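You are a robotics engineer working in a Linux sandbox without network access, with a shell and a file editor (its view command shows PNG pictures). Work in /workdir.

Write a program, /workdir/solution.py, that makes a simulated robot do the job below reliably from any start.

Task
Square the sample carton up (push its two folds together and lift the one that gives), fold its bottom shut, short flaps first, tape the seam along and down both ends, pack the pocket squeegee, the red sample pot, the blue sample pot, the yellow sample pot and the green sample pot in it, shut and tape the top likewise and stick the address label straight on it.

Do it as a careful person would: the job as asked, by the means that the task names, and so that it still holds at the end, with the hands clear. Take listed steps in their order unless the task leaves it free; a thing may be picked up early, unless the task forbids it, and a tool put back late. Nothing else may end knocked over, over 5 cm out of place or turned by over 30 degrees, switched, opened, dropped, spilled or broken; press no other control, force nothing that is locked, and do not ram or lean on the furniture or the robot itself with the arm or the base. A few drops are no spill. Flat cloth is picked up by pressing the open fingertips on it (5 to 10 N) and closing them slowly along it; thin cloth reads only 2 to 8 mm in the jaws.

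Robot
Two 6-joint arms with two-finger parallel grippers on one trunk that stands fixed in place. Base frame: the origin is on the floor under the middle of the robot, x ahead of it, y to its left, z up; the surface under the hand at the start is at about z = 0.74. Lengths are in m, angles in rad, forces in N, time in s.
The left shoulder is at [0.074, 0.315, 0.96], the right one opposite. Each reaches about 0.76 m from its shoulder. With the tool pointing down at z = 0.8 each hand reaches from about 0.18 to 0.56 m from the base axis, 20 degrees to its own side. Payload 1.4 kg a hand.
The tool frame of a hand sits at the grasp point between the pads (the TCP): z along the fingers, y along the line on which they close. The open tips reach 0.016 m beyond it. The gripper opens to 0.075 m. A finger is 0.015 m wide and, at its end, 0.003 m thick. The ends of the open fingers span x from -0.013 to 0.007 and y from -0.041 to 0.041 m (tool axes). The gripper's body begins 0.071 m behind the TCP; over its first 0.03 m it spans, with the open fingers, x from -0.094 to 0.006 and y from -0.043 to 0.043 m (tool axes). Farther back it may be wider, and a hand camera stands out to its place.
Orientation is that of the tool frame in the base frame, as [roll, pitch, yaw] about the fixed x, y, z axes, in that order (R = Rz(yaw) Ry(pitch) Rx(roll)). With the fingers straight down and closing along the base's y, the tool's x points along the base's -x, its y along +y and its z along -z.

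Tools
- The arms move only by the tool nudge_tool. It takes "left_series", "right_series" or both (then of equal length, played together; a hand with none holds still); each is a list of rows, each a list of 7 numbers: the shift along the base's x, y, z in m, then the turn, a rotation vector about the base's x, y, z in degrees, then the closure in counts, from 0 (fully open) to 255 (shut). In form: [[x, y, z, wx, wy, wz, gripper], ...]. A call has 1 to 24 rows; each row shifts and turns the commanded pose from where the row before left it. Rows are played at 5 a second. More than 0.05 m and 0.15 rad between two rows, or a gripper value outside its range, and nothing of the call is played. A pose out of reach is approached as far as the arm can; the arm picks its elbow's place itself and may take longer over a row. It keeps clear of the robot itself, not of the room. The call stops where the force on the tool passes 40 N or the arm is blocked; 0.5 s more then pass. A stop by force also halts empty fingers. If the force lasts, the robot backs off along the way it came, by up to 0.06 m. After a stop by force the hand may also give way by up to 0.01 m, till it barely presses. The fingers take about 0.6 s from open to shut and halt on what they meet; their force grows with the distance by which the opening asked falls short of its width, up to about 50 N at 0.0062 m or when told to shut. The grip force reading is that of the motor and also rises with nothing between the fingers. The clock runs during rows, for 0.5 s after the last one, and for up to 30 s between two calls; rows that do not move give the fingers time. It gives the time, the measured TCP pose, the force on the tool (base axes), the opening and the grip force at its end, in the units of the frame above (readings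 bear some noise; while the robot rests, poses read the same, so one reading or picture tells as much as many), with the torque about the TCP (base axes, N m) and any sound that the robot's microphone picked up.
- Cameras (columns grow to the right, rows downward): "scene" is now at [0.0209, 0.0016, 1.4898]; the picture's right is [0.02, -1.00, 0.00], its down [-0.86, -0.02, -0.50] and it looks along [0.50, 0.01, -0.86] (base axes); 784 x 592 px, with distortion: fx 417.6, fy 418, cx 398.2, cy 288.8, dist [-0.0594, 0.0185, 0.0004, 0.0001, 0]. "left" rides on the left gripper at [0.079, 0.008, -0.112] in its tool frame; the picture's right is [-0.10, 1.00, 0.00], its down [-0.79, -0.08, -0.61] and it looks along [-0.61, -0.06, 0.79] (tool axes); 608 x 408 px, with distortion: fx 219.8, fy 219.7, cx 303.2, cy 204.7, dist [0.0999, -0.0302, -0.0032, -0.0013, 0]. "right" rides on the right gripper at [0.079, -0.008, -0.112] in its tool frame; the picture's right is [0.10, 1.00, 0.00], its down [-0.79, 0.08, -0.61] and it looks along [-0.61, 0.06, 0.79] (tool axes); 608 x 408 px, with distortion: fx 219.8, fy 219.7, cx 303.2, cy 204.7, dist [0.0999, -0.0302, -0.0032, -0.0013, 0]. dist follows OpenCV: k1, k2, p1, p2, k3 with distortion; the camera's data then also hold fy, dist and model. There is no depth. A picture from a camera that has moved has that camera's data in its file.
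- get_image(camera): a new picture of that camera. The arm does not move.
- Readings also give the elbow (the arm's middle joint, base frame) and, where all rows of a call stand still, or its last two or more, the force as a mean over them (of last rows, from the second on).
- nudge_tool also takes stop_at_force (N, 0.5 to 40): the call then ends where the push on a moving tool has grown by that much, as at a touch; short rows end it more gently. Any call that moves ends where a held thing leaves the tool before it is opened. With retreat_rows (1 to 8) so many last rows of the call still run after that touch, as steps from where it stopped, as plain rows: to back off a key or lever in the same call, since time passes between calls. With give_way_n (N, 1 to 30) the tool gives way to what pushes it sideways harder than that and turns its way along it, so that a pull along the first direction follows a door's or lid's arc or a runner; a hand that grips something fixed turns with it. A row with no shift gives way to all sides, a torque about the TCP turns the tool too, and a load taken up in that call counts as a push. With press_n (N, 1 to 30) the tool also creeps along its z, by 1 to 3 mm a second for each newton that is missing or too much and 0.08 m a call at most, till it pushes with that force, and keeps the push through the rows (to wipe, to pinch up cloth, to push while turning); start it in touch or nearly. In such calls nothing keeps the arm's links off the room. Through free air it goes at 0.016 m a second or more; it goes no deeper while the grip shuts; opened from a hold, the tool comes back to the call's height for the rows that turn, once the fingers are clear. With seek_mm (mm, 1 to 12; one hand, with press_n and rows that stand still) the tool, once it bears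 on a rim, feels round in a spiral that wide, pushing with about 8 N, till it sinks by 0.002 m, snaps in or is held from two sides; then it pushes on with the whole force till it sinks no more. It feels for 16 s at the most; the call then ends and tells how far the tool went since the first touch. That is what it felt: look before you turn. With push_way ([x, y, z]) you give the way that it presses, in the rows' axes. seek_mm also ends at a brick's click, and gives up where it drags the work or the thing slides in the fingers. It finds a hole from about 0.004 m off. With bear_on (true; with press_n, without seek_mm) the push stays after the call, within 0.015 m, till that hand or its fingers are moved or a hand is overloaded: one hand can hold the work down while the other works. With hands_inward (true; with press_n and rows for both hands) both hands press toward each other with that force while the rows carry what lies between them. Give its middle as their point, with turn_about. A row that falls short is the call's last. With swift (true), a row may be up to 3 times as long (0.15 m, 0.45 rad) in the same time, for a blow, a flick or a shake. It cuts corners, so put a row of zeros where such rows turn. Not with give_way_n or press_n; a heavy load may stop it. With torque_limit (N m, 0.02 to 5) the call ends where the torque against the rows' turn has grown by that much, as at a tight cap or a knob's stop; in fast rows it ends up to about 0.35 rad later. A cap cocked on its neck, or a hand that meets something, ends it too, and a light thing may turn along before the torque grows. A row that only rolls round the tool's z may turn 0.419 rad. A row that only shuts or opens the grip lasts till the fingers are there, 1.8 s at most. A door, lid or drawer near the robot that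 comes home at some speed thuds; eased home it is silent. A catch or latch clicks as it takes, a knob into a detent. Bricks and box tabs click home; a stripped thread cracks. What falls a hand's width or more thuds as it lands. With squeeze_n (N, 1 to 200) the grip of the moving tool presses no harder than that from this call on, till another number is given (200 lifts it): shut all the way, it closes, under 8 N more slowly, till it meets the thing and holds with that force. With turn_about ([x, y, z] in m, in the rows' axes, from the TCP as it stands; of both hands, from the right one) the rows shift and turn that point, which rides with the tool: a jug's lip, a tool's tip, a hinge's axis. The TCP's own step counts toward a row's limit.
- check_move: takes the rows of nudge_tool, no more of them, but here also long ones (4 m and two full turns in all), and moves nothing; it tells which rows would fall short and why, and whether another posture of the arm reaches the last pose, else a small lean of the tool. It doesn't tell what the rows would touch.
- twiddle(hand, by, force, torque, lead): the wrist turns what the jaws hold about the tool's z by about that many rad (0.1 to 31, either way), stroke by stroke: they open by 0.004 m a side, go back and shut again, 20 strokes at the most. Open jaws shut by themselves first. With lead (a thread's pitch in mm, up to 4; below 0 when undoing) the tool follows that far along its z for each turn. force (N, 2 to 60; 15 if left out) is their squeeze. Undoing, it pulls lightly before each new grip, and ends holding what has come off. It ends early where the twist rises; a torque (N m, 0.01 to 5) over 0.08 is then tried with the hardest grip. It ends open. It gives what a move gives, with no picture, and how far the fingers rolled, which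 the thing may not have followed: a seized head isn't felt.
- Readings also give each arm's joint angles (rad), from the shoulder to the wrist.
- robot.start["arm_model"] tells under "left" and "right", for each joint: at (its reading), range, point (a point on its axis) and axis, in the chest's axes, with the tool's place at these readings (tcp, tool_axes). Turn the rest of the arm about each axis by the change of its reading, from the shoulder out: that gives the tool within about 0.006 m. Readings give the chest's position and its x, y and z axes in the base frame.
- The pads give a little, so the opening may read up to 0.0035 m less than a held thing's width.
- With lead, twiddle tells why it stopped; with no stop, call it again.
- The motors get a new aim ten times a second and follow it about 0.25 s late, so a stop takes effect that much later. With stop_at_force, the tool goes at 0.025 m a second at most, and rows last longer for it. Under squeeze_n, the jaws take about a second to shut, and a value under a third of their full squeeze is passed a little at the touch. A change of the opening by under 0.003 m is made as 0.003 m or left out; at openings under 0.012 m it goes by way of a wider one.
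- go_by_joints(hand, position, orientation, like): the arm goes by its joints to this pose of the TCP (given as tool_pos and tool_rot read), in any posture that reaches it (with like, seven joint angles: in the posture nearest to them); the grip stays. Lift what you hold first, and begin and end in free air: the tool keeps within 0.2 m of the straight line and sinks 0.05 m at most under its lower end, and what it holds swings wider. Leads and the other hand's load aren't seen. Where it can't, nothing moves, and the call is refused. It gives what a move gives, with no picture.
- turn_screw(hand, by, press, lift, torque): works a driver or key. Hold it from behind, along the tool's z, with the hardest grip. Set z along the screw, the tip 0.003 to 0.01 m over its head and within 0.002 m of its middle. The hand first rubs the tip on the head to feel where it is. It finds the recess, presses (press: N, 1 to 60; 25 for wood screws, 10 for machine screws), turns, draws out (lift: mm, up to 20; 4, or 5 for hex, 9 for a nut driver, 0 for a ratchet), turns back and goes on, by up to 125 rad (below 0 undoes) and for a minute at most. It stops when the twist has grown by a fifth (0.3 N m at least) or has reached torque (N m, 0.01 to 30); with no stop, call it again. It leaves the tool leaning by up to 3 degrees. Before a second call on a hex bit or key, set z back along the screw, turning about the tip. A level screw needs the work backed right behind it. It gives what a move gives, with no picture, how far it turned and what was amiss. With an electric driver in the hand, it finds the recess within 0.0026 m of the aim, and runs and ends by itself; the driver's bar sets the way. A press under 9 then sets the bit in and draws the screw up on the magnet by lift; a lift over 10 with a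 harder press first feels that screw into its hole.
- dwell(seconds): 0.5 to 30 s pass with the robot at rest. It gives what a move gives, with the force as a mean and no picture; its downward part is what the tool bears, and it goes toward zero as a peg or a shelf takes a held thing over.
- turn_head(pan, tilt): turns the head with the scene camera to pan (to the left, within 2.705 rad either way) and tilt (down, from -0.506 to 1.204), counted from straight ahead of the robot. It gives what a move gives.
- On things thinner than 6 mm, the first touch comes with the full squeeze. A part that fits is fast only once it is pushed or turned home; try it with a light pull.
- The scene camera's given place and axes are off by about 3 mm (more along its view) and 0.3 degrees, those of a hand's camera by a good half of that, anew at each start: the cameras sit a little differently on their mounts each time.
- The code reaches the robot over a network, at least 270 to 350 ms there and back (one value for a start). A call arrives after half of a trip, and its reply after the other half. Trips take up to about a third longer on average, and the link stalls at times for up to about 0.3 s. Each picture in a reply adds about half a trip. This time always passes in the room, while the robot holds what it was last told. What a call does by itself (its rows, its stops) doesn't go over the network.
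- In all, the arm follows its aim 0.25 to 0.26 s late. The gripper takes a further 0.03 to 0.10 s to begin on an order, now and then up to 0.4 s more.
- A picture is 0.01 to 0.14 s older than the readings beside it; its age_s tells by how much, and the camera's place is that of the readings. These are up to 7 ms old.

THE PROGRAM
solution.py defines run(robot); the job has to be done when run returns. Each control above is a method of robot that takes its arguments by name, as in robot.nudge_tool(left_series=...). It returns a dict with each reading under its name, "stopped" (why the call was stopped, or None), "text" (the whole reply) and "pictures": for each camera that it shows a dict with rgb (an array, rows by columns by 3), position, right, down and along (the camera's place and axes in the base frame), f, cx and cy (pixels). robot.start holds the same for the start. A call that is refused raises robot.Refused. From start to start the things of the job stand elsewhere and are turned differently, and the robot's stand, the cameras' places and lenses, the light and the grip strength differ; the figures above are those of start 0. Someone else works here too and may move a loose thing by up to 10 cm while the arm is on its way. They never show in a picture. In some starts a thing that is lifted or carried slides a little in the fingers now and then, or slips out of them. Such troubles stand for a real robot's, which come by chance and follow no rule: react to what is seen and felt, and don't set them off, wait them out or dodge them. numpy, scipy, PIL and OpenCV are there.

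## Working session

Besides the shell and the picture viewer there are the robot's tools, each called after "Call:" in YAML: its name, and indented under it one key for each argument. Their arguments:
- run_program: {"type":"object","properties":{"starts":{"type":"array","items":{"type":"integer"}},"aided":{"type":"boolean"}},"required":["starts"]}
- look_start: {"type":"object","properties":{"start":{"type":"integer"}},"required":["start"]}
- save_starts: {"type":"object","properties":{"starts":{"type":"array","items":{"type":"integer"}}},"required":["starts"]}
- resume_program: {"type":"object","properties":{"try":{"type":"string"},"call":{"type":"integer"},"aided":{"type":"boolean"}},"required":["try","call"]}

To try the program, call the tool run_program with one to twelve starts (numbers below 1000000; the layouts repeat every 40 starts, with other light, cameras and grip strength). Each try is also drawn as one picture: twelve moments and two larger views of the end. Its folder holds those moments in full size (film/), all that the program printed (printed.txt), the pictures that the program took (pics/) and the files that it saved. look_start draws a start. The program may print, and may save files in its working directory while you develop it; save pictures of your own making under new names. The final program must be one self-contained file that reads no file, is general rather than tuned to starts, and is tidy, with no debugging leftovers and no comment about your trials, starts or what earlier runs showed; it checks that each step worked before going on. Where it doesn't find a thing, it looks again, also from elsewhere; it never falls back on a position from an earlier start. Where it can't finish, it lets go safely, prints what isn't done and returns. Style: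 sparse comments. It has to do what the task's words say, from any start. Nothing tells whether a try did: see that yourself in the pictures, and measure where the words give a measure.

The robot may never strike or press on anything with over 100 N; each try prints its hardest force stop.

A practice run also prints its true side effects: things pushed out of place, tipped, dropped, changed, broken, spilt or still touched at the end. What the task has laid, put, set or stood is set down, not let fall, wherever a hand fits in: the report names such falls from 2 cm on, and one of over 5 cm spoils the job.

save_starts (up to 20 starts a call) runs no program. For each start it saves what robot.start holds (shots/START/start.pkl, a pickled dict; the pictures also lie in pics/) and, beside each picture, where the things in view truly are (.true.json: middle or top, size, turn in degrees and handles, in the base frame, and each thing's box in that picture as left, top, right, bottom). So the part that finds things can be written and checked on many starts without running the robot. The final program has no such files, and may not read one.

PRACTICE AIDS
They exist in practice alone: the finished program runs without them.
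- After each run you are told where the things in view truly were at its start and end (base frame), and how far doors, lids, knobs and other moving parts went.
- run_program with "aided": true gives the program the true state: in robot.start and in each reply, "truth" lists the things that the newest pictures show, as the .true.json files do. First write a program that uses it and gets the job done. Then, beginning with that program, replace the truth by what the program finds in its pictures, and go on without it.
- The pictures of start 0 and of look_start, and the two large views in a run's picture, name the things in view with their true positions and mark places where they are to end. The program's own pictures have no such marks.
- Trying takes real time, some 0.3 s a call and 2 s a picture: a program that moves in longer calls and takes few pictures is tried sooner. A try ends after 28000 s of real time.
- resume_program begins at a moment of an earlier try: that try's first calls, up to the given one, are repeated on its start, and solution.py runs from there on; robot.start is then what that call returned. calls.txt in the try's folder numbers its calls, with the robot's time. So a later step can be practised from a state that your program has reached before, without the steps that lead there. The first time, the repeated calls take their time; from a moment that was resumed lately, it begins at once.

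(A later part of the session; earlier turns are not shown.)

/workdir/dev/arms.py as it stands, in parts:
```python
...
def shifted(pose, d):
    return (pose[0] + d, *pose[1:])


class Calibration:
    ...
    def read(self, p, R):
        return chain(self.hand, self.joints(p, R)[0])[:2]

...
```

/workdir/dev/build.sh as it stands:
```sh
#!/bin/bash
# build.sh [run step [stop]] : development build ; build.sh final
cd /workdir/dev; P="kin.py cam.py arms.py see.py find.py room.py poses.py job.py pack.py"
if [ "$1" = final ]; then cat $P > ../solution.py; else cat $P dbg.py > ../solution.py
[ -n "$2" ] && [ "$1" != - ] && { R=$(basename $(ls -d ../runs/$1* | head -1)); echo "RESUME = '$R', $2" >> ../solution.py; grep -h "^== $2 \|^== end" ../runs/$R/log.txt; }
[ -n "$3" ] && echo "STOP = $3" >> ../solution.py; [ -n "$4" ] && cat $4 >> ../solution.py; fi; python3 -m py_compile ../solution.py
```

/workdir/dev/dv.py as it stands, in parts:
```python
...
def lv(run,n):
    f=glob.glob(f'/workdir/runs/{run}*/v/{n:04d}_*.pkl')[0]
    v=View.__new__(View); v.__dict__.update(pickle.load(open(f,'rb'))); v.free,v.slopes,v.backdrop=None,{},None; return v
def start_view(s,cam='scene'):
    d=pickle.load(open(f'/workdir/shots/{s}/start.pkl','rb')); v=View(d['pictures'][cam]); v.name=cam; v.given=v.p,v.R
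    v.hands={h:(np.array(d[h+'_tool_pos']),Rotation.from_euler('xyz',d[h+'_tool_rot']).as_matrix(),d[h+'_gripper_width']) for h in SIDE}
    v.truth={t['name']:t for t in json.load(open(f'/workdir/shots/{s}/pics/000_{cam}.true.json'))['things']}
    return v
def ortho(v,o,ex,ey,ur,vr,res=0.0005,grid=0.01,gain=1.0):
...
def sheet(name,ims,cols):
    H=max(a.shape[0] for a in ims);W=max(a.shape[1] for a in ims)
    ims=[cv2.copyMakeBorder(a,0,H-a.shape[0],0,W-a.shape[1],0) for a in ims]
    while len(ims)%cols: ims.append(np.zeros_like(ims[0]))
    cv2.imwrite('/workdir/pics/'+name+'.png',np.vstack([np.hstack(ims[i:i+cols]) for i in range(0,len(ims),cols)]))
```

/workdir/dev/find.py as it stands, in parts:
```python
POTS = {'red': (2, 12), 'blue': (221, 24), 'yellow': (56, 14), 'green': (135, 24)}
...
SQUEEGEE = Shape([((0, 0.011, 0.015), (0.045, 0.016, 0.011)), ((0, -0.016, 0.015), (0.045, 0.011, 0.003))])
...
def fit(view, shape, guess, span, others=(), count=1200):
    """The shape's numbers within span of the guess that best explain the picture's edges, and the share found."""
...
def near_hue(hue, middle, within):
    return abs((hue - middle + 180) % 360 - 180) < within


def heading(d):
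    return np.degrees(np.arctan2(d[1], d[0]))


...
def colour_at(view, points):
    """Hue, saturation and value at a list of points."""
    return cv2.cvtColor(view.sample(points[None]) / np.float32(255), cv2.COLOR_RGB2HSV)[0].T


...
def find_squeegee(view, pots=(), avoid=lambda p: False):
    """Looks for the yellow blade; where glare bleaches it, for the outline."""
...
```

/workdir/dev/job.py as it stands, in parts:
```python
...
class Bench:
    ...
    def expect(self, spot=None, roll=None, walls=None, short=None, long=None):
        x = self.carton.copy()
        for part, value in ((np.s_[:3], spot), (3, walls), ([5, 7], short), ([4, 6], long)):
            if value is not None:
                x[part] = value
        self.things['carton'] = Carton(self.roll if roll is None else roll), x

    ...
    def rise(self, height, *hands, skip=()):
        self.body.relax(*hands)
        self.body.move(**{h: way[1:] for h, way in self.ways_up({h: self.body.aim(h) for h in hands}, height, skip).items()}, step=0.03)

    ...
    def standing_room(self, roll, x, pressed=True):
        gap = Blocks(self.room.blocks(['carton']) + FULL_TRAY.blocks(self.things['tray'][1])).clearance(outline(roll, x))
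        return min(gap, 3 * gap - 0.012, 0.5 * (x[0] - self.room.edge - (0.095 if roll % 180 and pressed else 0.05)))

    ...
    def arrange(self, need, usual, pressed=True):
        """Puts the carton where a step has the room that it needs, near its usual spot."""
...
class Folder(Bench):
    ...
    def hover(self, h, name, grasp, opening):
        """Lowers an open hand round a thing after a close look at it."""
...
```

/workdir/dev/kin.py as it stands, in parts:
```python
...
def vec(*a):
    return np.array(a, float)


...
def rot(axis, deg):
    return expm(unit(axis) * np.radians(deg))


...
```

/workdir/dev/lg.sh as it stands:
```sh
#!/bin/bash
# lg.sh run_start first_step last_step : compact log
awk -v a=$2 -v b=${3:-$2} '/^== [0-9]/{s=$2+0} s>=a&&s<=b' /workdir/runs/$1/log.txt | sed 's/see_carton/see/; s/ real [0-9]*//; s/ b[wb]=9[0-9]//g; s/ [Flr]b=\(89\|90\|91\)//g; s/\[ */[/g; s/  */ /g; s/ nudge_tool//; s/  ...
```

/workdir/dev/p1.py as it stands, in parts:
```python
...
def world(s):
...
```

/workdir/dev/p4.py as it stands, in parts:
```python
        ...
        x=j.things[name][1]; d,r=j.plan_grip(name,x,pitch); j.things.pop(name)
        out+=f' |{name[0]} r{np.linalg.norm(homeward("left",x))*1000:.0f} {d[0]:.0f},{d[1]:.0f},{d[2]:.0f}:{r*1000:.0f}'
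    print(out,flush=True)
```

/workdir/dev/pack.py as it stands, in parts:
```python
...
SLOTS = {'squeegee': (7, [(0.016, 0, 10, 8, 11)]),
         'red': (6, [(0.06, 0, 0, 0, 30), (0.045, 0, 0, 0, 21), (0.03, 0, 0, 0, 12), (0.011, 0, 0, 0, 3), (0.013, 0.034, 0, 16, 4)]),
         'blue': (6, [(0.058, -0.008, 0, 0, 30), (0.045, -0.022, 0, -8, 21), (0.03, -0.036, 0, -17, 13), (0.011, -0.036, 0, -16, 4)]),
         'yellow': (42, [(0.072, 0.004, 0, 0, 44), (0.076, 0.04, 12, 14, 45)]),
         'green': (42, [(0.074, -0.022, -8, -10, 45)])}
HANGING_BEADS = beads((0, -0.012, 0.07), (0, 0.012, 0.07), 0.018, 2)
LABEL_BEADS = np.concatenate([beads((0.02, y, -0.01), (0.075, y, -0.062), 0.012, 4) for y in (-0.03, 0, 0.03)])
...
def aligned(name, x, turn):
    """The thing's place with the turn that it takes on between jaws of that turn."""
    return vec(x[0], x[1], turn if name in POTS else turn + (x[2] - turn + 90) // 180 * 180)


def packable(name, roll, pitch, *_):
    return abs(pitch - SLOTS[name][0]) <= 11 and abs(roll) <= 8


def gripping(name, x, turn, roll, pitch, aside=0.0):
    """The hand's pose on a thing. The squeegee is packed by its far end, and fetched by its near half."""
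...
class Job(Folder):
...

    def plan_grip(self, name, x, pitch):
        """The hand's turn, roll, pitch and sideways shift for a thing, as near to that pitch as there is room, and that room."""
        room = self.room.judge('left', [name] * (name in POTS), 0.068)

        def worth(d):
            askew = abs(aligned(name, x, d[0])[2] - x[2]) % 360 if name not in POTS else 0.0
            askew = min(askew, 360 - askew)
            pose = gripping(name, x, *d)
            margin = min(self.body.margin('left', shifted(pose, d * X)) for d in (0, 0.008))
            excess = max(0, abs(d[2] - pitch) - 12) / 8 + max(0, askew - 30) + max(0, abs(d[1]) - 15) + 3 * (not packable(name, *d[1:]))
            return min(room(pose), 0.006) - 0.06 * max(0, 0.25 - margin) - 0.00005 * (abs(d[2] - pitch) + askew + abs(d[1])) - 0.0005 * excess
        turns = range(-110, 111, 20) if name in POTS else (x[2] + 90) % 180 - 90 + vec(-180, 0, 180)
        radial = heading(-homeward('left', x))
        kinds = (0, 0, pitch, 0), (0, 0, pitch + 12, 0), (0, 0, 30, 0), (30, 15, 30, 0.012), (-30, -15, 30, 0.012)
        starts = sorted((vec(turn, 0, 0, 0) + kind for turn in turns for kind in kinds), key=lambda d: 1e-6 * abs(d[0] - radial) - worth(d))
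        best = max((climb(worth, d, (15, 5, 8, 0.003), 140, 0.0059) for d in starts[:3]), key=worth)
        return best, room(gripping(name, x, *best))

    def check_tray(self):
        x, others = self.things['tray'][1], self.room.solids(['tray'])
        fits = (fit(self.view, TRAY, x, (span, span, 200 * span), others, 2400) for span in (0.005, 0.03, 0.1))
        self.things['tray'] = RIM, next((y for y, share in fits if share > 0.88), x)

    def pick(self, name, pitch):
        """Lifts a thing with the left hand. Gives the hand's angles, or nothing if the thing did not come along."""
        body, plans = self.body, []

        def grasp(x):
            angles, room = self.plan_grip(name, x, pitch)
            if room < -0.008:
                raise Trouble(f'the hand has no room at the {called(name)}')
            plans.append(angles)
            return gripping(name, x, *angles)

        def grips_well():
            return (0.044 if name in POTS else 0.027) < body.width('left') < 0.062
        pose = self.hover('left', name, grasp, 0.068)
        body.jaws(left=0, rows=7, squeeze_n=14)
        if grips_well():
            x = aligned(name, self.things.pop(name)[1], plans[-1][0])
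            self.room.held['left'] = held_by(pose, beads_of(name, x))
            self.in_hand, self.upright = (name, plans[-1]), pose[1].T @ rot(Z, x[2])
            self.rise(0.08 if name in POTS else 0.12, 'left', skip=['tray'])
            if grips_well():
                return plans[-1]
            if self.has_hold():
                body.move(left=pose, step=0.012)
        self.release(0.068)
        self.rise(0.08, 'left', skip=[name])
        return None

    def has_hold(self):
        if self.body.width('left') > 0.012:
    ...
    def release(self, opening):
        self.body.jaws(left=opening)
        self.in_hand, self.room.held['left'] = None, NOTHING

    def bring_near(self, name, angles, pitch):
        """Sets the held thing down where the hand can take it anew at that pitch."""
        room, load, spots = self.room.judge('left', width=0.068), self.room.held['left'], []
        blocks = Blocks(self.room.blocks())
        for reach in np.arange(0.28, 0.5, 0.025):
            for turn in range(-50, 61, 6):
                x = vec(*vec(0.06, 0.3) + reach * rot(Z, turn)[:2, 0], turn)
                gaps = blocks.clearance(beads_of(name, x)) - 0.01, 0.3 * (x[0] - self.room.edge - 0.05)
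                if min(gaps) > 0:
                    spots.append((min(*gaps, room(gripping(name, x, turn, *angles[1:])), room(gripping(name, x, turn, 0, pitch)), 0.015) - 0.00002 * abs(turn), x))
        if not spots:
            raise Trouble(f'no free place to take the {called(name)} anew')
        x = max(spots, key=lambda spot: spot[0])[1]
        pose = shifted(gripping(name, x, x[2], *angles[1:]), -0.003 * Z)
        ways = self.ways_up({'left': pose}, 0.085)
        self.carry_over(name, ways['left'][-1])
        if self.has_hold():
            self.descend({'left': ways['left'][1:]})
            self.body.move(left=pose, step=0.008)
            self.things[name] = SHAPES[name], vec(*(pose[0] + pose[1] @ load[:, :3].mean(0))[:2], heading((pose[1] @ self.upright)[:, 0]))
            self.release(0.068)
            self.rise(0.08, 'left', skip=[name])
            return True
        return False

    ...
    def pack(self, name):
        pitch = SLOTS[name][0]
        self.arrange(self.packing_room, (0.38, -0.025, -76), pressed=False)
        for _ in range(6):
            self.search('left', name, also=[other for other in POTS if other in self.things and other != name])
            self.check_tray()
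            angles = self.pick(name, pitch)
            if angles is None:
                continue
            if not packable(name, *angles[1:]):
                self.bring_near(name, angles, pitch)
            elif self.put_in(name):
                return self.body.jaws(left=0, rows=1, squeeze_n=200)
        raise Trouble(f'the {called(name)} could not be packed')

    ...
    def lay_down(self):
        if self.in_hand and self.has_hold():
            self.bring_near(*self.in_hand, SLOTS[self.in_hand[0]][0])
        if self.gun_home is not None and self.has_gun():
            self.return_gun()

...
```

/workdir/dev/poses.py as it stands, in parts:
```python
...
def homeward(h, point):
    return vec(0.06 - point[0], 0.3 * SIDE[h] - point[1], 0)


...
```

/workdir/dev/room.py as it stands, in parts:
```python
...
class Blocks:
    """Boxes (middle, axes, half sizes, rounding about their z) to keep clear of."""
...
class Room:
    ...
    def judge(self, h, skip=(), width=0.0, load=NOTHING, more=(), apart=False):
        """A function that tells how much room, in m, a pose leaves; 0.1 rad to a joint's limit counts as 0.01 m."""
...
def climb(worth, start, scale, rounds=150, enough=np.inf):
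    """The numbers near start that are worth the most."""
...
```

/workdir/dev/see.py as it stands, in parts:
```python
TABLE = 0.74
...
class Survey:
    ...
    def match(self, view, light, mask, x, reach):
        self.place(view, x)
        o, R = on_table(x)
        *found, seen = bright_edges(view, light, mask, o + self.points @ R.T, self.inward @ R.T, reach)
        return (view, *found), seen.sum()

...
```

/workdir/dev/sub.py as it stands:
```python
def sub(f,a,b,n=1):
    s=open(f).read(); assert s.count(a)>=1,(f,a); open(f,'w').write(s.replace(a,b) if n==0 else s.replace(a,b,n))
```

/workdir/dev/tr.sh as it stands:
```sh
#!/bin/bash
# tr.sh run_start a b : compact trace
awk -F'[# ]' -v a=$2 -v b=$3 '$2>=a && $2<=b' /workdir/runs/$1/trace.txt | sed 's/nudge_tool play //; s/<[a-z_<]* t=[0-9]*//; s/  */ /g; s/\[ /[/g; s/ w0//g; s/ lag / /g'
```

```bash
cd /workdir/dev; python3 - <<'E'
from sub import sub
s=open('pack.py').read()
a=s.index('    def plan_grip('); b=s.index('    def check_tray(')
s=s[:a]+'''    def plan_grip(self, name, x):
        """The hand's turn, roll, pitch and sideways shift for a thing, fit for packing if there is room, and that room."""
        room, pitch = self.room.judge('left', width=GAPE[name]), SLOTS[name][0]
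        ample = (GAPE[name] - 0.056) / 2

        def worth(d):
            askew = 0.0 if name in POTS else abs(aligned(name, x, d[0])[2] - x[2])
            pose = gripping(name, x, *d)
            margin = min(self.body.margin('left', shifted(pose, ahead * X)) for ahead in (0, 0.008))
            leaning = askew + 2 * abs(d[1]) + (abs(d[2] - pitch) if packable(name, *d[1:]) else 50 + 0.2 * abs(d[2]))
            excess = max(0, askew - 30) + max(0, abs(d[1]) - 15)
            return min(room(pose), ample) - 0.06 * max(0, 0.25 - margin) - 0.00005 * leaning - 0.0005 * excess
        turns = range(-110, 111, 20) if name in POTS else (x[2] + 90) % 180 - 90 + vec(-180, 0, 180)
        radial = heading(-homeward('left', x))
        kinds = (0, 0, pitch, 0), (0, 0, pitch + 10, 0), (0, 0, 30, 0), (30, 15, 30, 0.012), (-30, -15, 30, 0.012)
        starts = sorted((vec(turn, 0, 0, 0) + kind for turn in turns for kind in kinds), key=lambda d: 1e-6 * abs(d[0] - radial) - worth(d))
        best = max((climb(worth, d, (15, 5, 8, 0.003), 140, ample - 0.0001) for d in starts[:3]), key=worth)
        return best, room(gripping(name, x, *best))

'''+s[b:]
open('pack.py','w').write(s)
sub('pack.py',"HANGING_BEADS =","GAPE = {'squeegee': 0.068, **dict.fromkeys(POTS, 0.074)}\nHANGING_BEADS =")
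sub('pack.py',"def pick(self, name, pitch):","def pick(self, name):")
sub('pack.py',"self.plan_grip(name, x, pitch)","self.plan_grip(name, x)")
sub('pack.py',"self.hover('left', name, grasp, 0.068)","self.hover('left', name, grasp, GAPE[name])")
sub('pack.py',"self.release(0.068)","self.release(GAPE[name])",0)
sub('pack.py','''    def bring_near(self, name, angles, pitch):
        """Sets the held thing down where the hand can take it anew at that pitch."""
        room, load, spots = self.room.judge('left', width=0.068), self.room.held['left'], []
        blocks = Blocks(self.room.blocks())
''','''    def bring_near(self, name, angles):
        """Sets the held thing down where the hand can take it anew for packing."""
        room, load, spots = self.room.judge('left', width=GAPE[name]), self.room.held['left'], []
        blocks, pitch = Blocks(self.room.blocks()), SLOTS[name][0]
''')
sub('pack.py','''            self.rise(0.08, 'left', skip=[name])
            return True
        return False
''','''            self.rise(0.08, 'left', skip=[name])
''')
sub('pack.py','''        pitch = SLOTS[name][0]
        self.arrange(self.packing_room''','''        self.arrange(self.packing_room''')
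sub('pack.py',"self.pick(name, pitch)","self.pick(name)")
sub('pack.py',"self.bring_near(name, angles, pitch)","self.bring_near(name, angles)")
sub('pack.py',"self.bring_near(*self.in_hand, SLOTS[self.in_hand[0]][0])","self.bring_near(*self.in_hand)")
E
cat > q10.py <<'E'
from p1 import *
for s in range(40):
    j=world(s); j.expect((.38,-.025,-76),270,90,short=-25)
    if j.standing_room(270,j.carton,False)<0: j.expect((.38,-.12,-76))
    out=f'{s}:'
    for name in SLOTS:
        if name not in j.things: continue
        x=j.things[name][1]; d,room=j.plan_grip(name,x); j.things.pop(name)
        out+=f' {name[0]}'+(f'{(d[0]-x[2]+90)%180-90:.0f},' if name not in POTS else '')+f'{d[1]:.0f},{d[2]:.0f}:{room*1000:.0f}{"!"*(not packable(name,*d[1:]))}'
    print(out.replace('-0,','0,').replace('y0,42:10','').replace('g0,42:10','').replace('r0,6:10','').replace('b0,6:10','').replace('  ',''),end=' | ')
E
./build.sh - 0 99; time ./r q10.py
```

```text
0: s0,0,7:5 | 1: s0,0,8:5 | 2: s0,0,8:6 | 3: s0,0,8:6 | 4: s0,0,7:5 | 5: s20,15,24:6! r0,19:10!  | 6: s0,0,8:6 | 7: s0,0,8:5 | 8: s0,0,13:6 | 9: s1,0,8:6 r-4,16:9 b0,13:10 | 10: s-1,-2,30:6! r0,28:10! b0,10:10 | 11: s0,0,9:6 | 12: s0,0,8:5 | 13: s0,-4,3:5 | 14: s0,0,8:5 | 15: s-1,0,7:6 | 16: s-1,0,8:6 | 17: s31,14,33:4! r0,30:10! b0,20:10! | 18: s28,16,28:6! r0,20:10! b0,17:10 | 19: s0,0,8:5 | 20: s-1,0,6:5 r0,10:10  | 21: s-1,0,10:5 | 22: s0,0,14:6 | 23: s0,0,27:6! | 24: s0,0,8:6 | 25: s0,0,8:5 | 26: s0,1,20:6!b0,26:10! | 27: s0,0,8:5 | 28: s0,0,8:5 | 29: s0,0,10:6 | 30: s0,0,7:6 | 31: s0,0,7:6 | 32: s0,0,7:6 | 33: s0,0,7:6 | 34: s0,0,7:6 | 35: s0,0,7:6 | 36: s0,0,8:6 | 37: s0,-4,16:6 | 38: s0,0,8:6 | 39: s-1,0,6:5 | 
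real	0m18.854s
user	0m18.291s
sys	0m0.143s
```

```bash
cd /workdir/dev; cat > f20.py <<'E'
from dv import *
ims=[]
for run,n in (('091_start98',456),('091_start98',458),('091_start98',460),('091_start98',463)):
    v=lv(run,n); pots=[v.things[c][1] for c in POTS]
    print(n,[(np.round(x,3).tolist(),round(s,2)) for x,s in sorted(find_squeegee(v,pots),key=lambda f:-f[1])[:4]])
    ims.append(ortho(v,vec(.66,.25,TABLE+.02),-Y,X,(-.1,.1),(-.1,.1),res=.0007,grid=0.05))
sheet('a',ims,4)
E
./r f20.py
```

```text
456 [([0.514, 0.144, 345.339], 0.72), ([0.511, 0.132, 343.986], 0.67), ([0.679, 0.255, 98.938], np.float64(0.6)), ([0.679, 0.255, 98.737], np.float64(0.6))]
458 [([0.679, 0.254, 97.803], np.float64(0.61)), ([0.679, 0.254, 97.56], np.float64(0.61)), ([0.679, 0.254, 97.571], np.float64(0.6)), ([0.677, 0.282, 92.962], np.float64(0.39))]
460 [([0.663, 0.252, -78.472], 0.89), ([0.679, 0.255, 99.143], np.float64(0.61)), ([0.65, 0.308, -178.289], np.float64(0.44)), ([0.523, 0.226, 117.852], np.float64(0.36))]
463 [([0.541, 0.157, -98.037], 0.62), ([0.541, 0.157, -98.051], np.float64(0.0)), ([0.516, 0.182, 63.695], np.float64(0.0)), ([0.682, 0.268, -85.116], np.float64(0.0))]
```

View /workdir/pics/a.png

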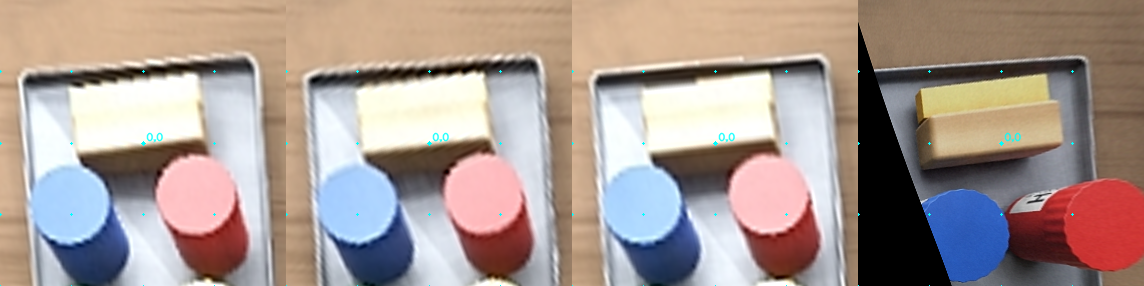

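```bash
cd /workdir/dev; cat f9.py; cat > f21.py <<'E'
from dv import *
def cols(v,x):
    tops = (c + np.outer(np.linspace(-0.03, 0.03, 7), R[:, 0]) + half[2] * Z for c, R, half, _ in SQUEEGEE.blocks(x))
    return np.concatenate([colour_at(v, top).mean(1) for top in tops])
for n,x in ((456,(.514,.144,345.3)),(456,(.511,.132,344)),(456,(.679,.255,98.9)),(460,(.663,.252,-78.5)),(463,(.541,.157,-98)),(463,(.680,.257,97))): print(n,cols(lv('091_start98',n),vec(*x)).round(2))
A=[]
for s in list(range(40))+list(range(1000,1140)):
    try: v=start_view(s)
    except Exception: continue
    t=v.truth.get('pocket squeegee')
    if not t: continue
    x,sh=fit(v,SQUEEGEE,(*t['centre'][:2],t['yaw']),(.008,.008,4),count=300)
    if sh>.6: A.append([s,*cols(v,x)])
A=np.array(A); np.save('sqcol.npy',A); print(len(A))
P=(0,2,10,50,90,98,100)
for k,a in (('wh',A[:,1]),('ws',A[:,2]),('wv',A[:,3]),('bh',A[:,4]),('bs',A[:,5]),('bv/wv',A[:,6]/A[:,3]),('bh-wh',A[:,4]-A[:,1]),('bs-ws',A[:,5]-A[:,2])): print(k,np.percentile(a,P).round(2))
E
./r f21.py
```

```text
from dv import *
from multiprocessing import Pool
def vis(v,c,r):
    P=c+r*np.array([(np.cos(a),np.sin(a),0) for a in np.arange(0,6.2,.5)]+[(0,0,0)])
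    px=v.project(P)
    if (px<3).any() or (px>np.array(v.rgb.shape[1::-1])-4).any(): return False
    slopes(v,1.3)
    return v.free[px[:,1].astype(int),px[:,0].astype(int)].min()>0
def one(s):
    out=[]; v=start_view(s); T=v.truth; pots=[]
    def chk(k,name,f,r):
        if name in T and vis(v,vec(*T[name]['centre'])+.015*Z,r):
            F=f(); x=surest(F,.56); sc=max([q[1] for q in F],default=0); e=None if x is None else np.linalg.norm(x[:2]-T[name]['centre'][:2])
            out.append((k,s,e is not None and e<.019,e,sc)); return x
    for c in POTS:
        x=chk(c,c+' sample pot',lambda:find_pot(v,c),.04)
        if x is not None: pots.append(x)
    q=chk('squeegee','pocket squeegee',lambda:find_squeegee(v,pots),.055)
    if q is not None and len(pots)==4: chk('tray','goods tray',lambda:find_tray(v,q,pots),.1)
    chk('label','address label',lambda:find_label(v),.06); chk('gun','red tape gun',lambda:find_gun(v),.1)
    for cam in ('scene','right'):
        w=start_view(s,cam); t=w.truth.get('address label')
        if t and vis(w,vec(*t['centre']),.05) and (cam=='right' or out and any(o[0]=='label' for o in out)):
            st=np.linspace(-.02,.02,7); col=w.sample(vec(*t['centre'])+st[:,None,None]*X+st[:,None]*Y,cv2.dilate(w.rgb,np.ones((3,3))))
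            h=cv2.cvtColor(col/np.float32(255),cv2.COLOR_RGB2HSV).reshape(-1,3); h=h[h[:,2]>=np.median(h[:,2])]
            out.append(('paper '+cam,s,*np.median(h,0)[1:]))
    out.append(('edge',s,find_table_edge(v),0))
    return out
if __name__=='__main__':
    R=[o for r in Pool(2).map(one,sorted(map(int,os.listdir('/workdir/shots')))) for o in r]
    for k in dict.fromkeys(o[0] for o in R):
        a=[o for o in R if o[0]==k]
        if k.startswith('paper'): print(k,len(a),'sat',[(o[1],round(float(o[2]),2)) for o in sorted(a,key=lambda o:-o[2])[:7]],'val',[(o[1],round(float(o[3]),2)) for o in sorted(a,key=lambda o:o[3])[:7]])
        elif k=='edge':
            m={l:np.median([o[2] for o in a if o[1]%40==l]) for l in range(40)}
            print(k,[(o[1],round(float(o[2]),3),round(float(m[o[1]%40]),3)) for o in a if abs(o[2]-m[o[1]%40])>.02])
        else: print(k,len(a),[(o[1],o[3] and round(float(o[3]),3)) for o in a if not o[2]],np.percentile([o[4] for o in a if o[2]],(0,2,5,10,50)).round(2),[round(float(o[4]),2) for o in a if not o[2]])
456 [57.56  0.16  0.72 33.61  0.32  0.77]
456 [38.96  0.26  0.78 30.69  0.42  0.69]
456 [60.2   0.04  1.   62.24  0.02  1.  ]
460 [58.36  0.1   1.   66.47  0.37  0.41]
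463 [27.63  0.35  0.52 48.24  0.59  0.75]
463 [36.01  0.34  0.79 52.54  0.38  0.84]
177
wh [ 27.34  30.22  32.65  36.04  46.37  91.85 118.16]
ws [0.   0.12 0.24 0.38 0.47 0.49 0.55]
wv [0.33 0.41 0.54 0.79 0.99 1.   1.  ]
bh [ 34.51  35.51  38.55  41.97  55.16  89.26 121.97]
bs [0.06 0.28 0.41 0.69 0.81 0.85 0.87]
bv/wv [0.61 0.77 0.96 1.05 1.17 1.29 1.37]
bh-wh [-33.95 -11.69   2.92   6.09  10.53  26.38  54.54]
bs-ws [-0.06  0.03  0.11  0.3   0.39  0.42  0.47]
```

```bash
cd /workdir/dev; python3 - <<'E'
from sub import sub
sub('find.py','''        tops = (c + np.outer(np.linspace(-0.03, 0.03, 7), R[:, 0]) + half[2] * Z for c, R, half, _ in SQUEEGEE.blocks(x))
        wood, blade = (colour_at(view, top).mean(1) for top in tops)
        if blade[1] > wood[1] + 0.08 and wood[2] > 0.7 * blade[2] and near_hue(wood[0], 40, 22) and near_hue(blade[0], 48, 19):
''','''        tops = (vec(x[0], x[1], TABLE) + np.linspace((-0.03, y, z), (0.03, y, z), 7) @ rot(Z, x[2]).T for y, z in ((0.011, 0.026), (-0.019, 0.018)))
        wood, blade = (colour_at(view, top).mean(1) for top in tops)
        yellower = blade[1] - wood[1] + 0.013 * min(blade[0] - wood[0], 3)
        if yellower > 0.09 and 0.7 * blade[2] < wood[2] < 1.4 * blade[2] and near_hue(wood[0], 40, 22) and near_hue(blade[0], 48, 19):
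''')
E
./r f20.py; ./r f9.py | grep squeegee; sed -n 308,400p job.py
```

```text
456 [([0.679, 0.255, 98.938], np.float64(0.6)), ([0.679, 0.255, 98.737], np.float64(0.6)), ([0.552, 0.127, 10.476], 0.57), ([0.677, 0.281, 92.054], np.float64(0.44))]
458 [([0.679, 0.254, 97.803], np.float64(0.61)), ([0.679, 0.254, 97.56], np.float64(0.61)), ([0.679, 0.254, 97.571], np.float64(0.6)), ([0.677, 0.282, 92.962], np.float64(0.39))]
460 [([0.679, 0.255, 99.143], np.float64(0.61)), ([0.679, 0.255, 98.849], np.float64(0.61)), ([0.554, 0.122, 6.39], 0.55), ([0.65, 0.308, -178.289], np.float64(0.44))]
463 [([0.541, 0.157, -98.051], np.float64(0.0)), ([0.516, 0.182, 63.695], np.float64(0.0)), ([0.682, 0.268, -85.116], np.float64(0.0)), ([0.678, 0.258, 96.47], np.float64(0.0))]
squeegee 133 [(1108, 0.101)] [0.61 0.84 0.89 0.92 0.96] [0.67]
    def rolling_room(self, x, stance=(66, 0)):
        return self.room.spare([clamp(x, MIDDLE[self.roll], stance, 0, 0.015)])

    def roll_over(self):
        """Turns the carton a quarter turn forward between both hands."""
        roll, below, ahead = self.roll, MIDDLE[self.roll], FORWARD[self.roll]

        def station(spot, share, force=0.0):
            a = np.radians(88 * share)
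            height = below * np.cos(a) + ahead * np.sin(a) + np.interp(share, (0, 0.7, 1), (0.02, 0.016, 0.006))
            return clamp(x[:3] + min(1.0, 2 * share) * (spot - x[:3]), height, (first - 88 * share, 0), force)

        def worth(spot):
            load = held_by(clamp(x, below, (first, 0))['left'], outline(roll, x))
            room = min(self.room.spare([station(spot, share) for share in (0.25, 0.5, 0.75)], loads=(load, NOTHING)),
                       self.room.spare([clamp(spot, ahead, (first - 88, 0), 0, 0.015)]),
                       self.standing_room(roll + 90, np.r_[spot, x[3:]]), self.clamp_room(roll + 90, spot)[0])
            return min(room, 0.012) - 0.0007 * (((spot - ROLLING) / vec(0.05, 0.05, 8)) ** 2).sum()
        self.loose = {}
        x, (first, _) = self.take(lambda x: max(((66, 0), (58, 0), (73, 0)), key=lambda s: min(0.01, self.rolling_room(x, s))),
                                  self.rolling_room, ROLLING)
        spot = best_spot(worth, ROLLING)
        self.loose = {'walls': 8 * (roll == 0), 'former': self.things['carton']}
        self.expect(spot, roll + 90, short=0, long=0)
        self.convey([station(spot, share, 6) for share in np.linspace(0, 1, 14)], step=0.02, turn=0.08)
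        self.put(spot, roll + 90, (first - 88, 0), **self.loose)
        if self.roll == roll:
            raise Trouble('the carton falls back')


def best_spot(worth, usual):
    best = vec(*usual)
    for enough, ys, turns in ((0.011, (-0.08, -0.03, 0.02, 0.07), (-14, 0, 14)), (0.003, (-0.12, 0.11, 0.15, 0.19), (-20, -7, 7, 20))):
        if worth(best) < enough:
            start = max((vec(x, y, turn) + usual for x in (-0.09, -0.045, 0, 0.045) for y in ys for turn in turns), key=worth)
            best = max(best, climb(worth, start, (0.025, 0.025, 8), 90, 0.011), key=worth)
    return best


def flat_carton(x):
    return vec(*x[:2] + 0.075 * _rz(x[2])[:2, 0], np.degrees(x[2]), 2, 0, 0, 0, 0)


class Folder(Bench):
    """Squares the carton, folds its flaps and tapes them."""

    def scoop_slope(self, x):
        """The room for the right hand at the flat carton's fold, and its best slope."""
        return max((min(most, self.room.spare([{'right': scooping(x, along, 0, slope)} for along in (0.268, 0.238)], (0, 0.075))), slope) for slope, most in ((36, 0.012), (45, 0.007)))

    def squaring_room(self, x):
        square = np.r_[tube(x, 0, 0, 0)[:2], x[2], 90, x[4:]]
        return min(self.scoop_slope(x)[0], self.room.spare([{'right': squeezing(x, 0.37)}], (0, 0.075)),
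                   self.room.spare([{'left': backstop(x, lean, 0, 0.01), 'right': shearing(x, a, 5, 0.01)} for lean, a in ((48, 15), (54, 120))]),
                   self.clamp_room(0, square)[0])

    def expect_walls(self, angle):
        self.expect((*tube(self.carton, 0.075 * np.cos(np.radians(angle)), 0, 0)[:2], self.carton[2]), walls=angle)

    def open_tube(self):
        """Lifts the right fold and pushes it toward the left one until the walls part."""
        body, spans = self.body, []

        def station(x, gap=0.008, along=0.27, height=0.018):
            return {'left': backstop(x, 30, height if gap else -0.003, gap), 'right': scooping(x, along, height, self.scoop_slope(x)[1])}
        x = self.begin(station, 0.08, self.squaring_room, (0.38, -0.12, -95), right=0.075)
        body.through([station(x, *under) for under in ((0.005, 0.266, -0.003), (0, 0.25, -0.003), (0, 0.236, 0.002), (0, 0.225, 0.03))], step=0.006)
        body.move(right=squeezing(x, 0.37), step=0.006)
        for force in (6, 11, 16, 20, 24, 27, 30):
            body.move(left=backstop(x, 30, force=force), right=squeezing(x, 0.363 - 0.0003 * force, force), step=0.006, rest=2)
            spans.append(np.linalg.norm(body.pose('right')[0] - body.pose('left')[0]))
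            if spans[0] - spans[-1] > 0.008:
                break
        body.wait(3)
        _, u, _ = axes_of(x)
        body.move(right=[shifted(body.pose('right'), d) for d in (0.03 * u - 0.02 * Z, 0.085 * u - 0.03 * Z, 0.1 * u)], step=0.012)
        body.let_up('left')
        body.move(left=shifted(body.aim('left'), 0.008 * (Z - u)), step=0.01)
        self.expect(walls=14)
        self.finish(0.08, walls=12)

    def raise_walls(self):
        """Pushes the right fold up and over toward the left one."""
        body = self.body
        x = self.begin(lambda x: {'left': backstop(x, 48, 0.018, 0.008), 'right': shearing(x, x[3], 0, 0.02)}, 0.08)
        body.move(left=[backstop(x, 48, 0.004, -0.002), backstop(x, 48, gap=-0.002)], right=shearing(x, x[3]), step=0.006)
        first = max(x[3] + 3, 35)
        body.move(right=[shearing(x, a, np.interp(a, (10, 35), (6, 4))) for a in (x[3], *np.linspace(x[3] + 3, first, 6))], step=0.008)
        body.follow([{'right': shearing(x, a, 4)} for a in np.arange(first + 8, 110, 9)], limit=9, step=0.01)
        body.move(left=backstop(x, 54, gap=-0.002), step=0.006)
        body.follow([{'right': shearing(x, a, 4)} for a in (114, 121, 121)], limit=9, step=0.01)
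        body.wait(30)
        body.relax('right')
```

```bash
cd /workdir/dev; cat > f22.py <<'E'
from dv import *
v=lv('091_start98',463); x=vec(.678,.258,96.5)
for y,z in ((.025,.026),(.011,.026),(0,.026),(-.012,.018),(-.016,.018),(-.019,.018),(-.023,.018),(-.026,.018)):
    print(y,colour_at(v,vec(x[0], x[1], TABLE) + np.linspace((-0.03, y, z), (0.03, y, z), 7) @ rot(Z, x[2]).T).mean(1).round(2))
print([(np.round(x,3).tolist(),round(float(s),2)) for x,s in find_squeegee(v,[v.things[c][1] for c in POTS])[:14]])
print(fit(v,SQUEEGEE,(.672,.26,97),(.016,.016,9),count=500))
E
./r f22.py
```

```text
0.025 [32.53  0.38  0.64]
0.011 [36.93  0.32  0.8 ]
0 [33.86  0.37  0.76]
-0.012 [49.17  0.43  0.83]
-0.016 [52.13  0.39  0.84]
-0.019 [52.39  0.37  0.84]
-0.023 [53.44  0.35  0.84]
-0.026 [52.26  0.3   0.84]
[([0.541, 0.157, -98.051], 0.0), ([0.516, 0.182, 63.695], 0.0), ([0.682, 0.268, -85.116], 0.0), ([0.678, 0.258, 96.47], 0.0), ([0.531, 0.166, -114.315], 0.0), ([0.516, 0.182, 63.992], 0.0), ([0.541, 0.157, -98.037], 0.0), ([0.515, 0.182, 62.121], 0.0), ([0.572, 0.135, 1.351], 0.0), ([0.589, 0.158, 20.866], 0.0), ([0.588, 0.17, 24.632], 0.0), ([0.625, 0.175, 27.171], 0.0), ([0.623, 0.185, 37.539], 0.0), ([0.66, 0.177, 59.903], 0.0)]
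(array([ 0.6785,  0.2582, 96.5999]), 0.8641766234873813)
```

```bash
cd /workdir/dev; python3 - <<'E'
from sub import sub
sub('find.py',"0.013 * min(blade[0] - wood[0], 3)","0.013 * min(blade[0] - wood[0], 7)")
sub('find.py',"yellower > 0.09","yellower > 0.1")
E
./r f20.py | cut -c1-120; set -f; W=140 ./lg.sh 083_start93 0 1 | grep -v "search\|look" | head -24; set +f; grep -n "def scooping" -A8 poses.py; grep -n "def squeezing" -A8 poses.py;  grep -n "def backstop" -A8 poses.py; grep -n "BERTH =\|FULL_TRAY =\|^FEEDER" poses.py find.py; ./r p1.py | cut -d'|' -f1,2 | awk '{print $1,$5}' | tr '\n' ';'
```

```text
456 [([0.679, 0.255, 98.938], np.float64(0.6)), ([0.679, 0.255, 98.737], np.float64(0.6)), ([0.552, 0.127, 10.476], 0.57
458 [([0.679, 0.254, 97.803], np.float64(0.61)), ([0.679, 0.254, 97.56], np.float64(0.61)), ([0.679, 0.254, 97.571], np.
460 [([0.679, 0.255, 99.143], np.float64(0.61)), ([0.679, 0.255, 98.849], np.float64(0.61)), ([0.554, 0.122, 6.39], 0.55
463 [([0.678, 0.258, 96.47], 0.87), ([0.541, 0.157, -98.051], np.float64(0.0)), ([0.516, 0.182, 63.695], np.float64(0.0)
 #46 see [350 -164 -91.1 2.0 0 0 0 0] 1.06 | T bw=178
 edge 0.214 poster [array([0.611, -0.137, 0.87 ])]
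== 1 square the carton call 46 t=101
 #63 see [344 -157 -93.5 2.0 0 0 0 0] 0.94 | T bw=178
 arranged [344 -157 -93.5] need -6 stand 37 clamp 20
 #70 ['stopped in row 5 (right hand): the force on the tool passed its limit at 44 N (the readings are from after the stop); the commanded p
 ** #70 TROUBLE an arm was stopped play<move<through<open_tube<square_up<attempt
 #77 see [345 -158 -93.4 0.4 0 0 0 0] 0.87 | T bw=178
 arranged [345 -158 -93.4] need -7 stand 38 clamp 21
 #84 ['stopped in row 5 (right hand): the force on the tool passed its limit at 45 N (the readings are from after the stop); the commanded p
 ** #84 TROUBLE an arm was stopped play<move<through<open_tube<square_up<attempt
 #91 see [345 -158 -93.4 0.4 0 0 0 0] 0.86 | T bw=178
 #107 see [342 -154 -93.8 2.0 0 0 0 0] 0.92 | T bw=178
 arranged [342 -154 -93.8] need -1 stand 34 clamp 17
 #126 see [344 -160 -93.9 2.5 0 0 0 0] 0.84 | T bw=174
 #142 see [341 -154 -94.4 2.0 0 0 0 0] 0.89 | T bw=177
 arranged [341 -154 -94.4] need 2 stand 32 clamp 14
 #163 see [341 -151 -94.0 8.6 0 0 0 0] 0.88 | T bw=170
 #188 see [344 -90 -94.8 81.0 0 0 0 0] 0.85 | T [344 -90 818] -94.6 bw=100
 #209 see [336 -102 -94.4 90.4 0 0 0 0] 0.90 | T bw=87 rw=93
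70:def scooping(x, along, height, slope):
71-    """The open right hand's lower fingertip at the flat carton's right fold."""
72-    _, u, w = axes_of(x)
73-    R = leaning(u, 90 - slope, -w)
74-    return touch(tube(x, along, -0.032, height), R, tip=TIP - np.sign(R[2, 1]) * 0.0405 * Y)
75-
76-
77-def squeezing(x, length, force=0.0):
78-    """The lifted right fold between the open fingers, at that distance from the left fold."""
77:def squeezing(x, length, force=0.0):
78-    """The lifted right fold between the open fingers, at that distance from the left fold."""
79-    fold = vec(-0.105, 0) + length * rot(Z, 20)[:2, 0]
80-    point = tube(x, fold[0], 0, fold[1])
81-    return pressing(scooping(x, *fold - 0.087 * rot(Z, 35)[:2, 0], 35), force * unit(tube(x, -0.105, -0.015, 0) - point), point)
82-
83-
84-def shearing(x, angle, force=0.0, gap=0.0):
85-    """Upright closed fingers that push the right fold toward the left one, with the walls at that angle."""
64:def backstop(x, lean, height=-0.003, gap=0.0, force=0.0):
65-    """The closed left hand on the table against the left fold."""
66-    _, u, w = axes_of(x)
67-    return touch(tube(x, -0.107 - gap, -0.015, height), leaning(-u, lean, -w), force * (0.3 * u - 0.45 * Z))
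68-
69-
70-def scooping(x, along, height, slope):
71-    """The open right hand's lower fingertip at the flat carton's right fold."""
72-    _, u, w = axes_of(x)
poses.py:11:FULL_TRAY = Shape([((0, 0, -0.1), (0.086, 0.126, 0.112))])
poses.py:12:BERTH = Shape([((0, 0.026, 0.037), (0.062, 0.061, 0.039)), ((0, 0, 0.075), (0.044, 0.063, 0.006))])
find.py:99:FEEDER = Shape([((0, 0.026, 0.037), (0.06, 0.059, 0.037)), ((0, 0, 0.075), (0.038, 0.057, 0.0003))])
0 337,-102,-95:8;1 348,-76,-96:12;2 340,-69,-96:7;3 380,-150,-95:12;4 336,-218,-95:12;5 380,-120,-95:12;6 380,-200,-95:12;7 380,-120,-95:12;8 395,-174,-88:11;9 380,-120,-95:12;10 380,-120,-95:12;11 338,-200,-95:12;12 380,-100,-100:11;13 340,-150,-96:7;14 358,-204,-96:12;15 381,-182,-106:7;16 397,-113,-108:10;17 380,-120,-95:12;18 380,-120,-95:12;19 388,-118,-104:12;20 380,-120,-95:12;21 338,-199,-92:12;22 425,-100,-95:12;23 380,-120,-95:12;24 400,-105,-105:10;25 338,-200,-95:12;26 380,-120,-95:12;27 348,-76,-96:12;28 380,-200,-95:12;29 319,-213,-88:12;30 338,-200,-95:12;31 332,-83,-94:9;32 346,-68,-96:11;33 322,-20,-91:10;34 380,-200,-95:12;35 338,-200,-95:12;36 347,-168,-93:10;37 340,-213,-96:12;38 348,-76,-96:12;39 380,-200,-95:12;
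```

```bash
cd /workdir/dev; ./tr.sh 083_start93 64 71 | cut -c1-140; sed -n 400,508p job.py
```

```text
#64 begin 
#65 begin | l [337 42 852] [-1 0 0] 0d F [4 -2 0] | r [301 -334 878] [3 -2 0] 1d F [-1 0 0] w75 
#67 descend | l [338 41 774] [0 0 2] 1d F [-3 3 3] | r [302 -335 820] [3 -3 22] 1d F [-9 1 18] w74 
#68 descend | l [337 42 770] [-1 0 -2] 0d F [-1 1 1] | r [302 -335 818] [3 -3 20] 1d F [-6 -3 22] w74 
#69 descend | l [339 42 771] [0 0 -1] 0d F [-1 0 0] | r [302 -335 815] [4 -2 17] 2d F [-9 -3 26] w73 
#70 open_tube | l [338 41 756] [0 7 5] 0d F [2 0 -1] | r [300 -332 822] [-1 -44 12] 3d F [-1 0 3] w75 
#71 let_go | l [338 41 756] [0 0 0] 0d F [1 -1 -2] | r [303 -334 820] [2 -2 -2] 1d F [0 0 4] w75 
        body.relax('right')
        body.move(right=[shearing(x, a, 2 * (a > 95)) for a in range(114, 60, -7)] + [shearing(x, 63, 0, 0.02)], step=0.012)
        body.move(left=backstop(x, 48, 0.005, 0.012), step=0.01)
        self.expect_walls(68)
        self.finish(0.08, walls=16)

    def rock(self, angle, seconds):
        """Leads the upper wall over, so that the creases are bent to that angle for a while."""
        body, braced = self.body, self.carton[3] < 78

        def station(x):
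            return {'right': on_tube(x, x[3], height=0.015), **({'left': backstop(x, 48, 0.018, 0.008)} if braced else {})}

        def lead(angles):
            for a in angles:
                body.follow([{'right': on_tube(x, a, np.interp(a, (90, 135), (12, 9)), 0.08 * (a - x[3]))}], limit=6, yielding=['right'], step=0.01)
                if a < 100 and body.lag('right')[2] < -0.012:
                    raise Trouble('the hand slipped on the upper wall')
        x = self.begin(station, 0.05)
        if braced:
            body.move(left=[backstop(x, 48, 0.004, -0.002), backstop(x, 48, gap=-0.002)], step=0.006)
        body.move(right=[on_tube(x, x[3], force) for force in (0, 12)], step=0.008)
        if braced:
            lead(np.arange(x[3] + 5, 101, 6))
            body.move(left=[backstop(x, 48, 0.004, 0.02), backstop(x, 60, 0.06, 0.07)], step=0.015)
            self.park('left')
        first = 98 if braced else x[3]
        lead([*np.linspace(first, angle, int(abs(angle - first) / 7) + 2)[1:], angle])
        body.wait(seconds)
        body.relax('right')
        body.move(right=[on_tube(x, a, 8 * (1 - share), 0.08 * (angle - x[3]) * (1 - share)) for a, share in zip(np.linspace(angle, 91, 6), np.linspace(0, 1, 6))], step=0.01)
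        self.expect_walls(88)
        return self.finish(0.06, walls=16)[3]

    def square_up(self, within=1.6):
        seconds, back, least, self.loose = 20, 90, 74, {'walls': 16}
        for _ in range(10):
            angle = self.carton[3]
            if abs(angle - 90) < within:
                return
            if angle < 5:
                self.expect(walls=2)
                self.open_tube()
            elif angle < least:
                self.raise_walls()
                least = 55
            elif angle < 90:
                self.rock(137, seconds)
                seconds, back = 30, 90
            else:
                back -= 1.2 * (angle - 90)
                self.rock(back, 0.5)
        raise Trouble('the carton does not stay square')

    def turn_bottom_up(self):
        if not self.roll:
            self.square_up()
            self.arrange(self.rolling_room, ROLLING)
            self.square_up(2.5)
            self.roll_over()

    def stand_upright(self):
        while self.roll < 270:
            self.roll_over()

    def splay_long(self):
        """Bends the long flaps out a little, as the short ones do not pass a flap that leans in."""
        body = self.body

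        def station(x, angle, moment=0.0):
            return {h: inside_long_flap(h, self.rim(x), angle, moment) for h in SIDE}
        x = self.begin(lambda x: station(x, 26), 0.05, lambda x: self.room.spare([station(x, a) for a in (26, -20)]), (0.41, -0.06, -88))
        body.move(**station(x, 2), step=0.008)
        body.follow([station(x, *bend) for bend in ((-3, 0.15), (-9, 0.3), (-15, 0.36), (-19, 0.38), (-19, 0.38))], limit=3, step=0.008)
        body.wait(4)
        body.relax(*SIDE)
        body.through([station(x, -8), station(x, 8)], step=0.01)
        self.expect(long=-5)
        self.finish(0.05)

    def fold_short(self):
        body, deepest, self.loose = self.body, {'left': 135, 'right': 118 if self.packed else 135}, {'short': 20}

        def station(x, share, first=-25, pushing=1.0):
            angles = {h: first + share * (deepest[h] - first) for h in SIDE}
            return {h: on_short_flap(h, self.rim(x), a, pushing * np.interp(a, (-5, 0, 30, 140), (0, 0.08, 0.2, 0.42))) for h, a in angles.items()}
        for _ in range(3):
            if self.packed or self.flap_blocked:
                self.splay_long()
            first, self.flap_blocked = min(0, *self.carton[[5, 7]]) - 25, True
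            x = self.begin(lambda x: station(x, 0, first, 0), 0.06, lambda x: self.room.spare([station(x, share) for share in (0, 0.4, 1)]), (0.41, -0.06, -88))
            body.through([station(x, share, first) for share in np.linspace(0.07, 1, 14)], step=0.012)
            blocked = max(body.lag(h)[2] for h in SIDE) > 0.012
            body.wait(1 if blocked else 30)
            body.through([station(x, share, 55, max(0.0, 1.6 * share - 0.6)) for share in np.linspace(1, 0, 8)], step=0.015)
            self.expect(walls=np.clip(x[3], 88, 92), short=85)
            if self.finish(0.06, short=20)[[5, 7]].min() > 55 and not blocked:
                self.flap_blocked = False
                return self.expect(short=88)
        raise Trouble('the short flaps do not stay down')

    def taping_room(self, x):
        top, r = self.top(x), ROLLER_RADIUS
        u, loads = top[1], (NOTHING, held_by((GRIP_AT, GRIP), GUN_BEADS))
        early = (WALL + 0.015, -0.055, 5), (WALL, 0.018, 8), (0.025, r, 15, -8 * Z)
        late = (-WALL - 0.008, r + 0.002, 33), (-WALL - 0.006, -0.012, 45), (-WALL, -0.058, 47, 4 * u), (-WALL - 0.02, -0.05, 32)
        return min(self.room.spare([{'left': on_seam(top, 18), 'right': rolling(top, *w)} for w in early], (0.036, 0.024), loads),
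                   self.room.spare([{'left': on_corner(top, 12), 'right': rolling(top, *w)} for w in late], (0, 0.024), loads))
```

```bash
cd /workdir/runs; python3 - <<'E'
import glob,re,collections
D=collections.defaultdict(list)
for f in glob.glob('07[6]*/trace.txt')+glob.glob('08*/trace.txt'):
    for l in open(f):
        m=re.match(r'#(\d+) \S+ \S+ (descend\S*)',l)
        if m:
            z=[int(x.split()[2]) for x in re.findall(r'lag \[([^\]]*)\]',l)]
            if z: D[m[2]].append((max(z),f.split('/')[0],m[1]))
for k,v in D.items():
    v.sort(reverse=True); print(k,len(v),[x[0] for x in v[:12]],v[0][1:])
E
```

```text
descend<begin<slide 124 [5, 5, 4, 4, 4, 4, 4, 4, 4, 4, 3, 3] ('080_start75', '52')
descend<begin<open_tube 125 [22, 21, 21, 20, 18, 17, 4, 4, 4, 4, 4, 3] ('083_start93', '67')
descend<begin<raise_walls 82 [6, 5, 5, 5, 4, 3, 3, 3, 3, 3, 3, 3] ('080_start62', '129')
descend<begin<rock 150 [5, 5, 5, 4, 4, 3, 3, 3, 3, 3, 3, 3] ('080_start73', '131')
descend<begin<take 840 [6, 6, 6, 6, 6, 6, 6, 6, 6, 6, 6, 6] ('083_start93', '908')
descend<begin<fold_short 181 [6, 6, 5, 5, 5, 4, 4, 4, 4, 4, 4, 4] ('080_start78', '669')
descend<begin<fold_far 168 [33, 33, 32, 23, 22, 21, 9, 9, 8, 8, 8, 8] ('076_start64', '184')
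descend<begin<fold_near 147 [7, 6, 6, 6, 6, 6, 5, 5, 5, 5, 5, 5] ('080_start59', '715')
descend<hover<lift_gun 208 [20, 19, 18, 6, 5, 5, 5, 5, 5, 5, 5, 5] ('083_start89', '824')
descend<begin<hold_seam 140 [8, 6, 6, 6, 5, 5, 5, 5, 4, 4, 4, 4] ('080_start55', '797')
descend<begin<spread 83 [6, 6, 6, 5, 5, 5, 5, 5, 5, 4, 4, 4] ('080_start79', '419')
descend<hover<pick 519 [48, 9, 9, 9, 9, 9, 9, 8, 8, 8, 8, 8] ('083_start89', '587')
descend<bring_near<pack 50 [6, 5, 4, 4, 3, 3, 3, 2, 2, 1, 1, 1] ('076_start68', '485')
descend<peel<label 48 [5, 4, 3, 3, 2, 2, 2, 2, 2, 2, 1, 1] ('080_start79', '829')
descend<begin<label 61 [4, 4, 4, 3, 3, 3, 3, 3, 2, 2, 2, 2] ('083_start90', '940')
descend<begin<splay_long 44 [8, 7, 6, 6, 6, 5, 5, 5, 4, 4, 3, 3] ('080_start55', '663')
```

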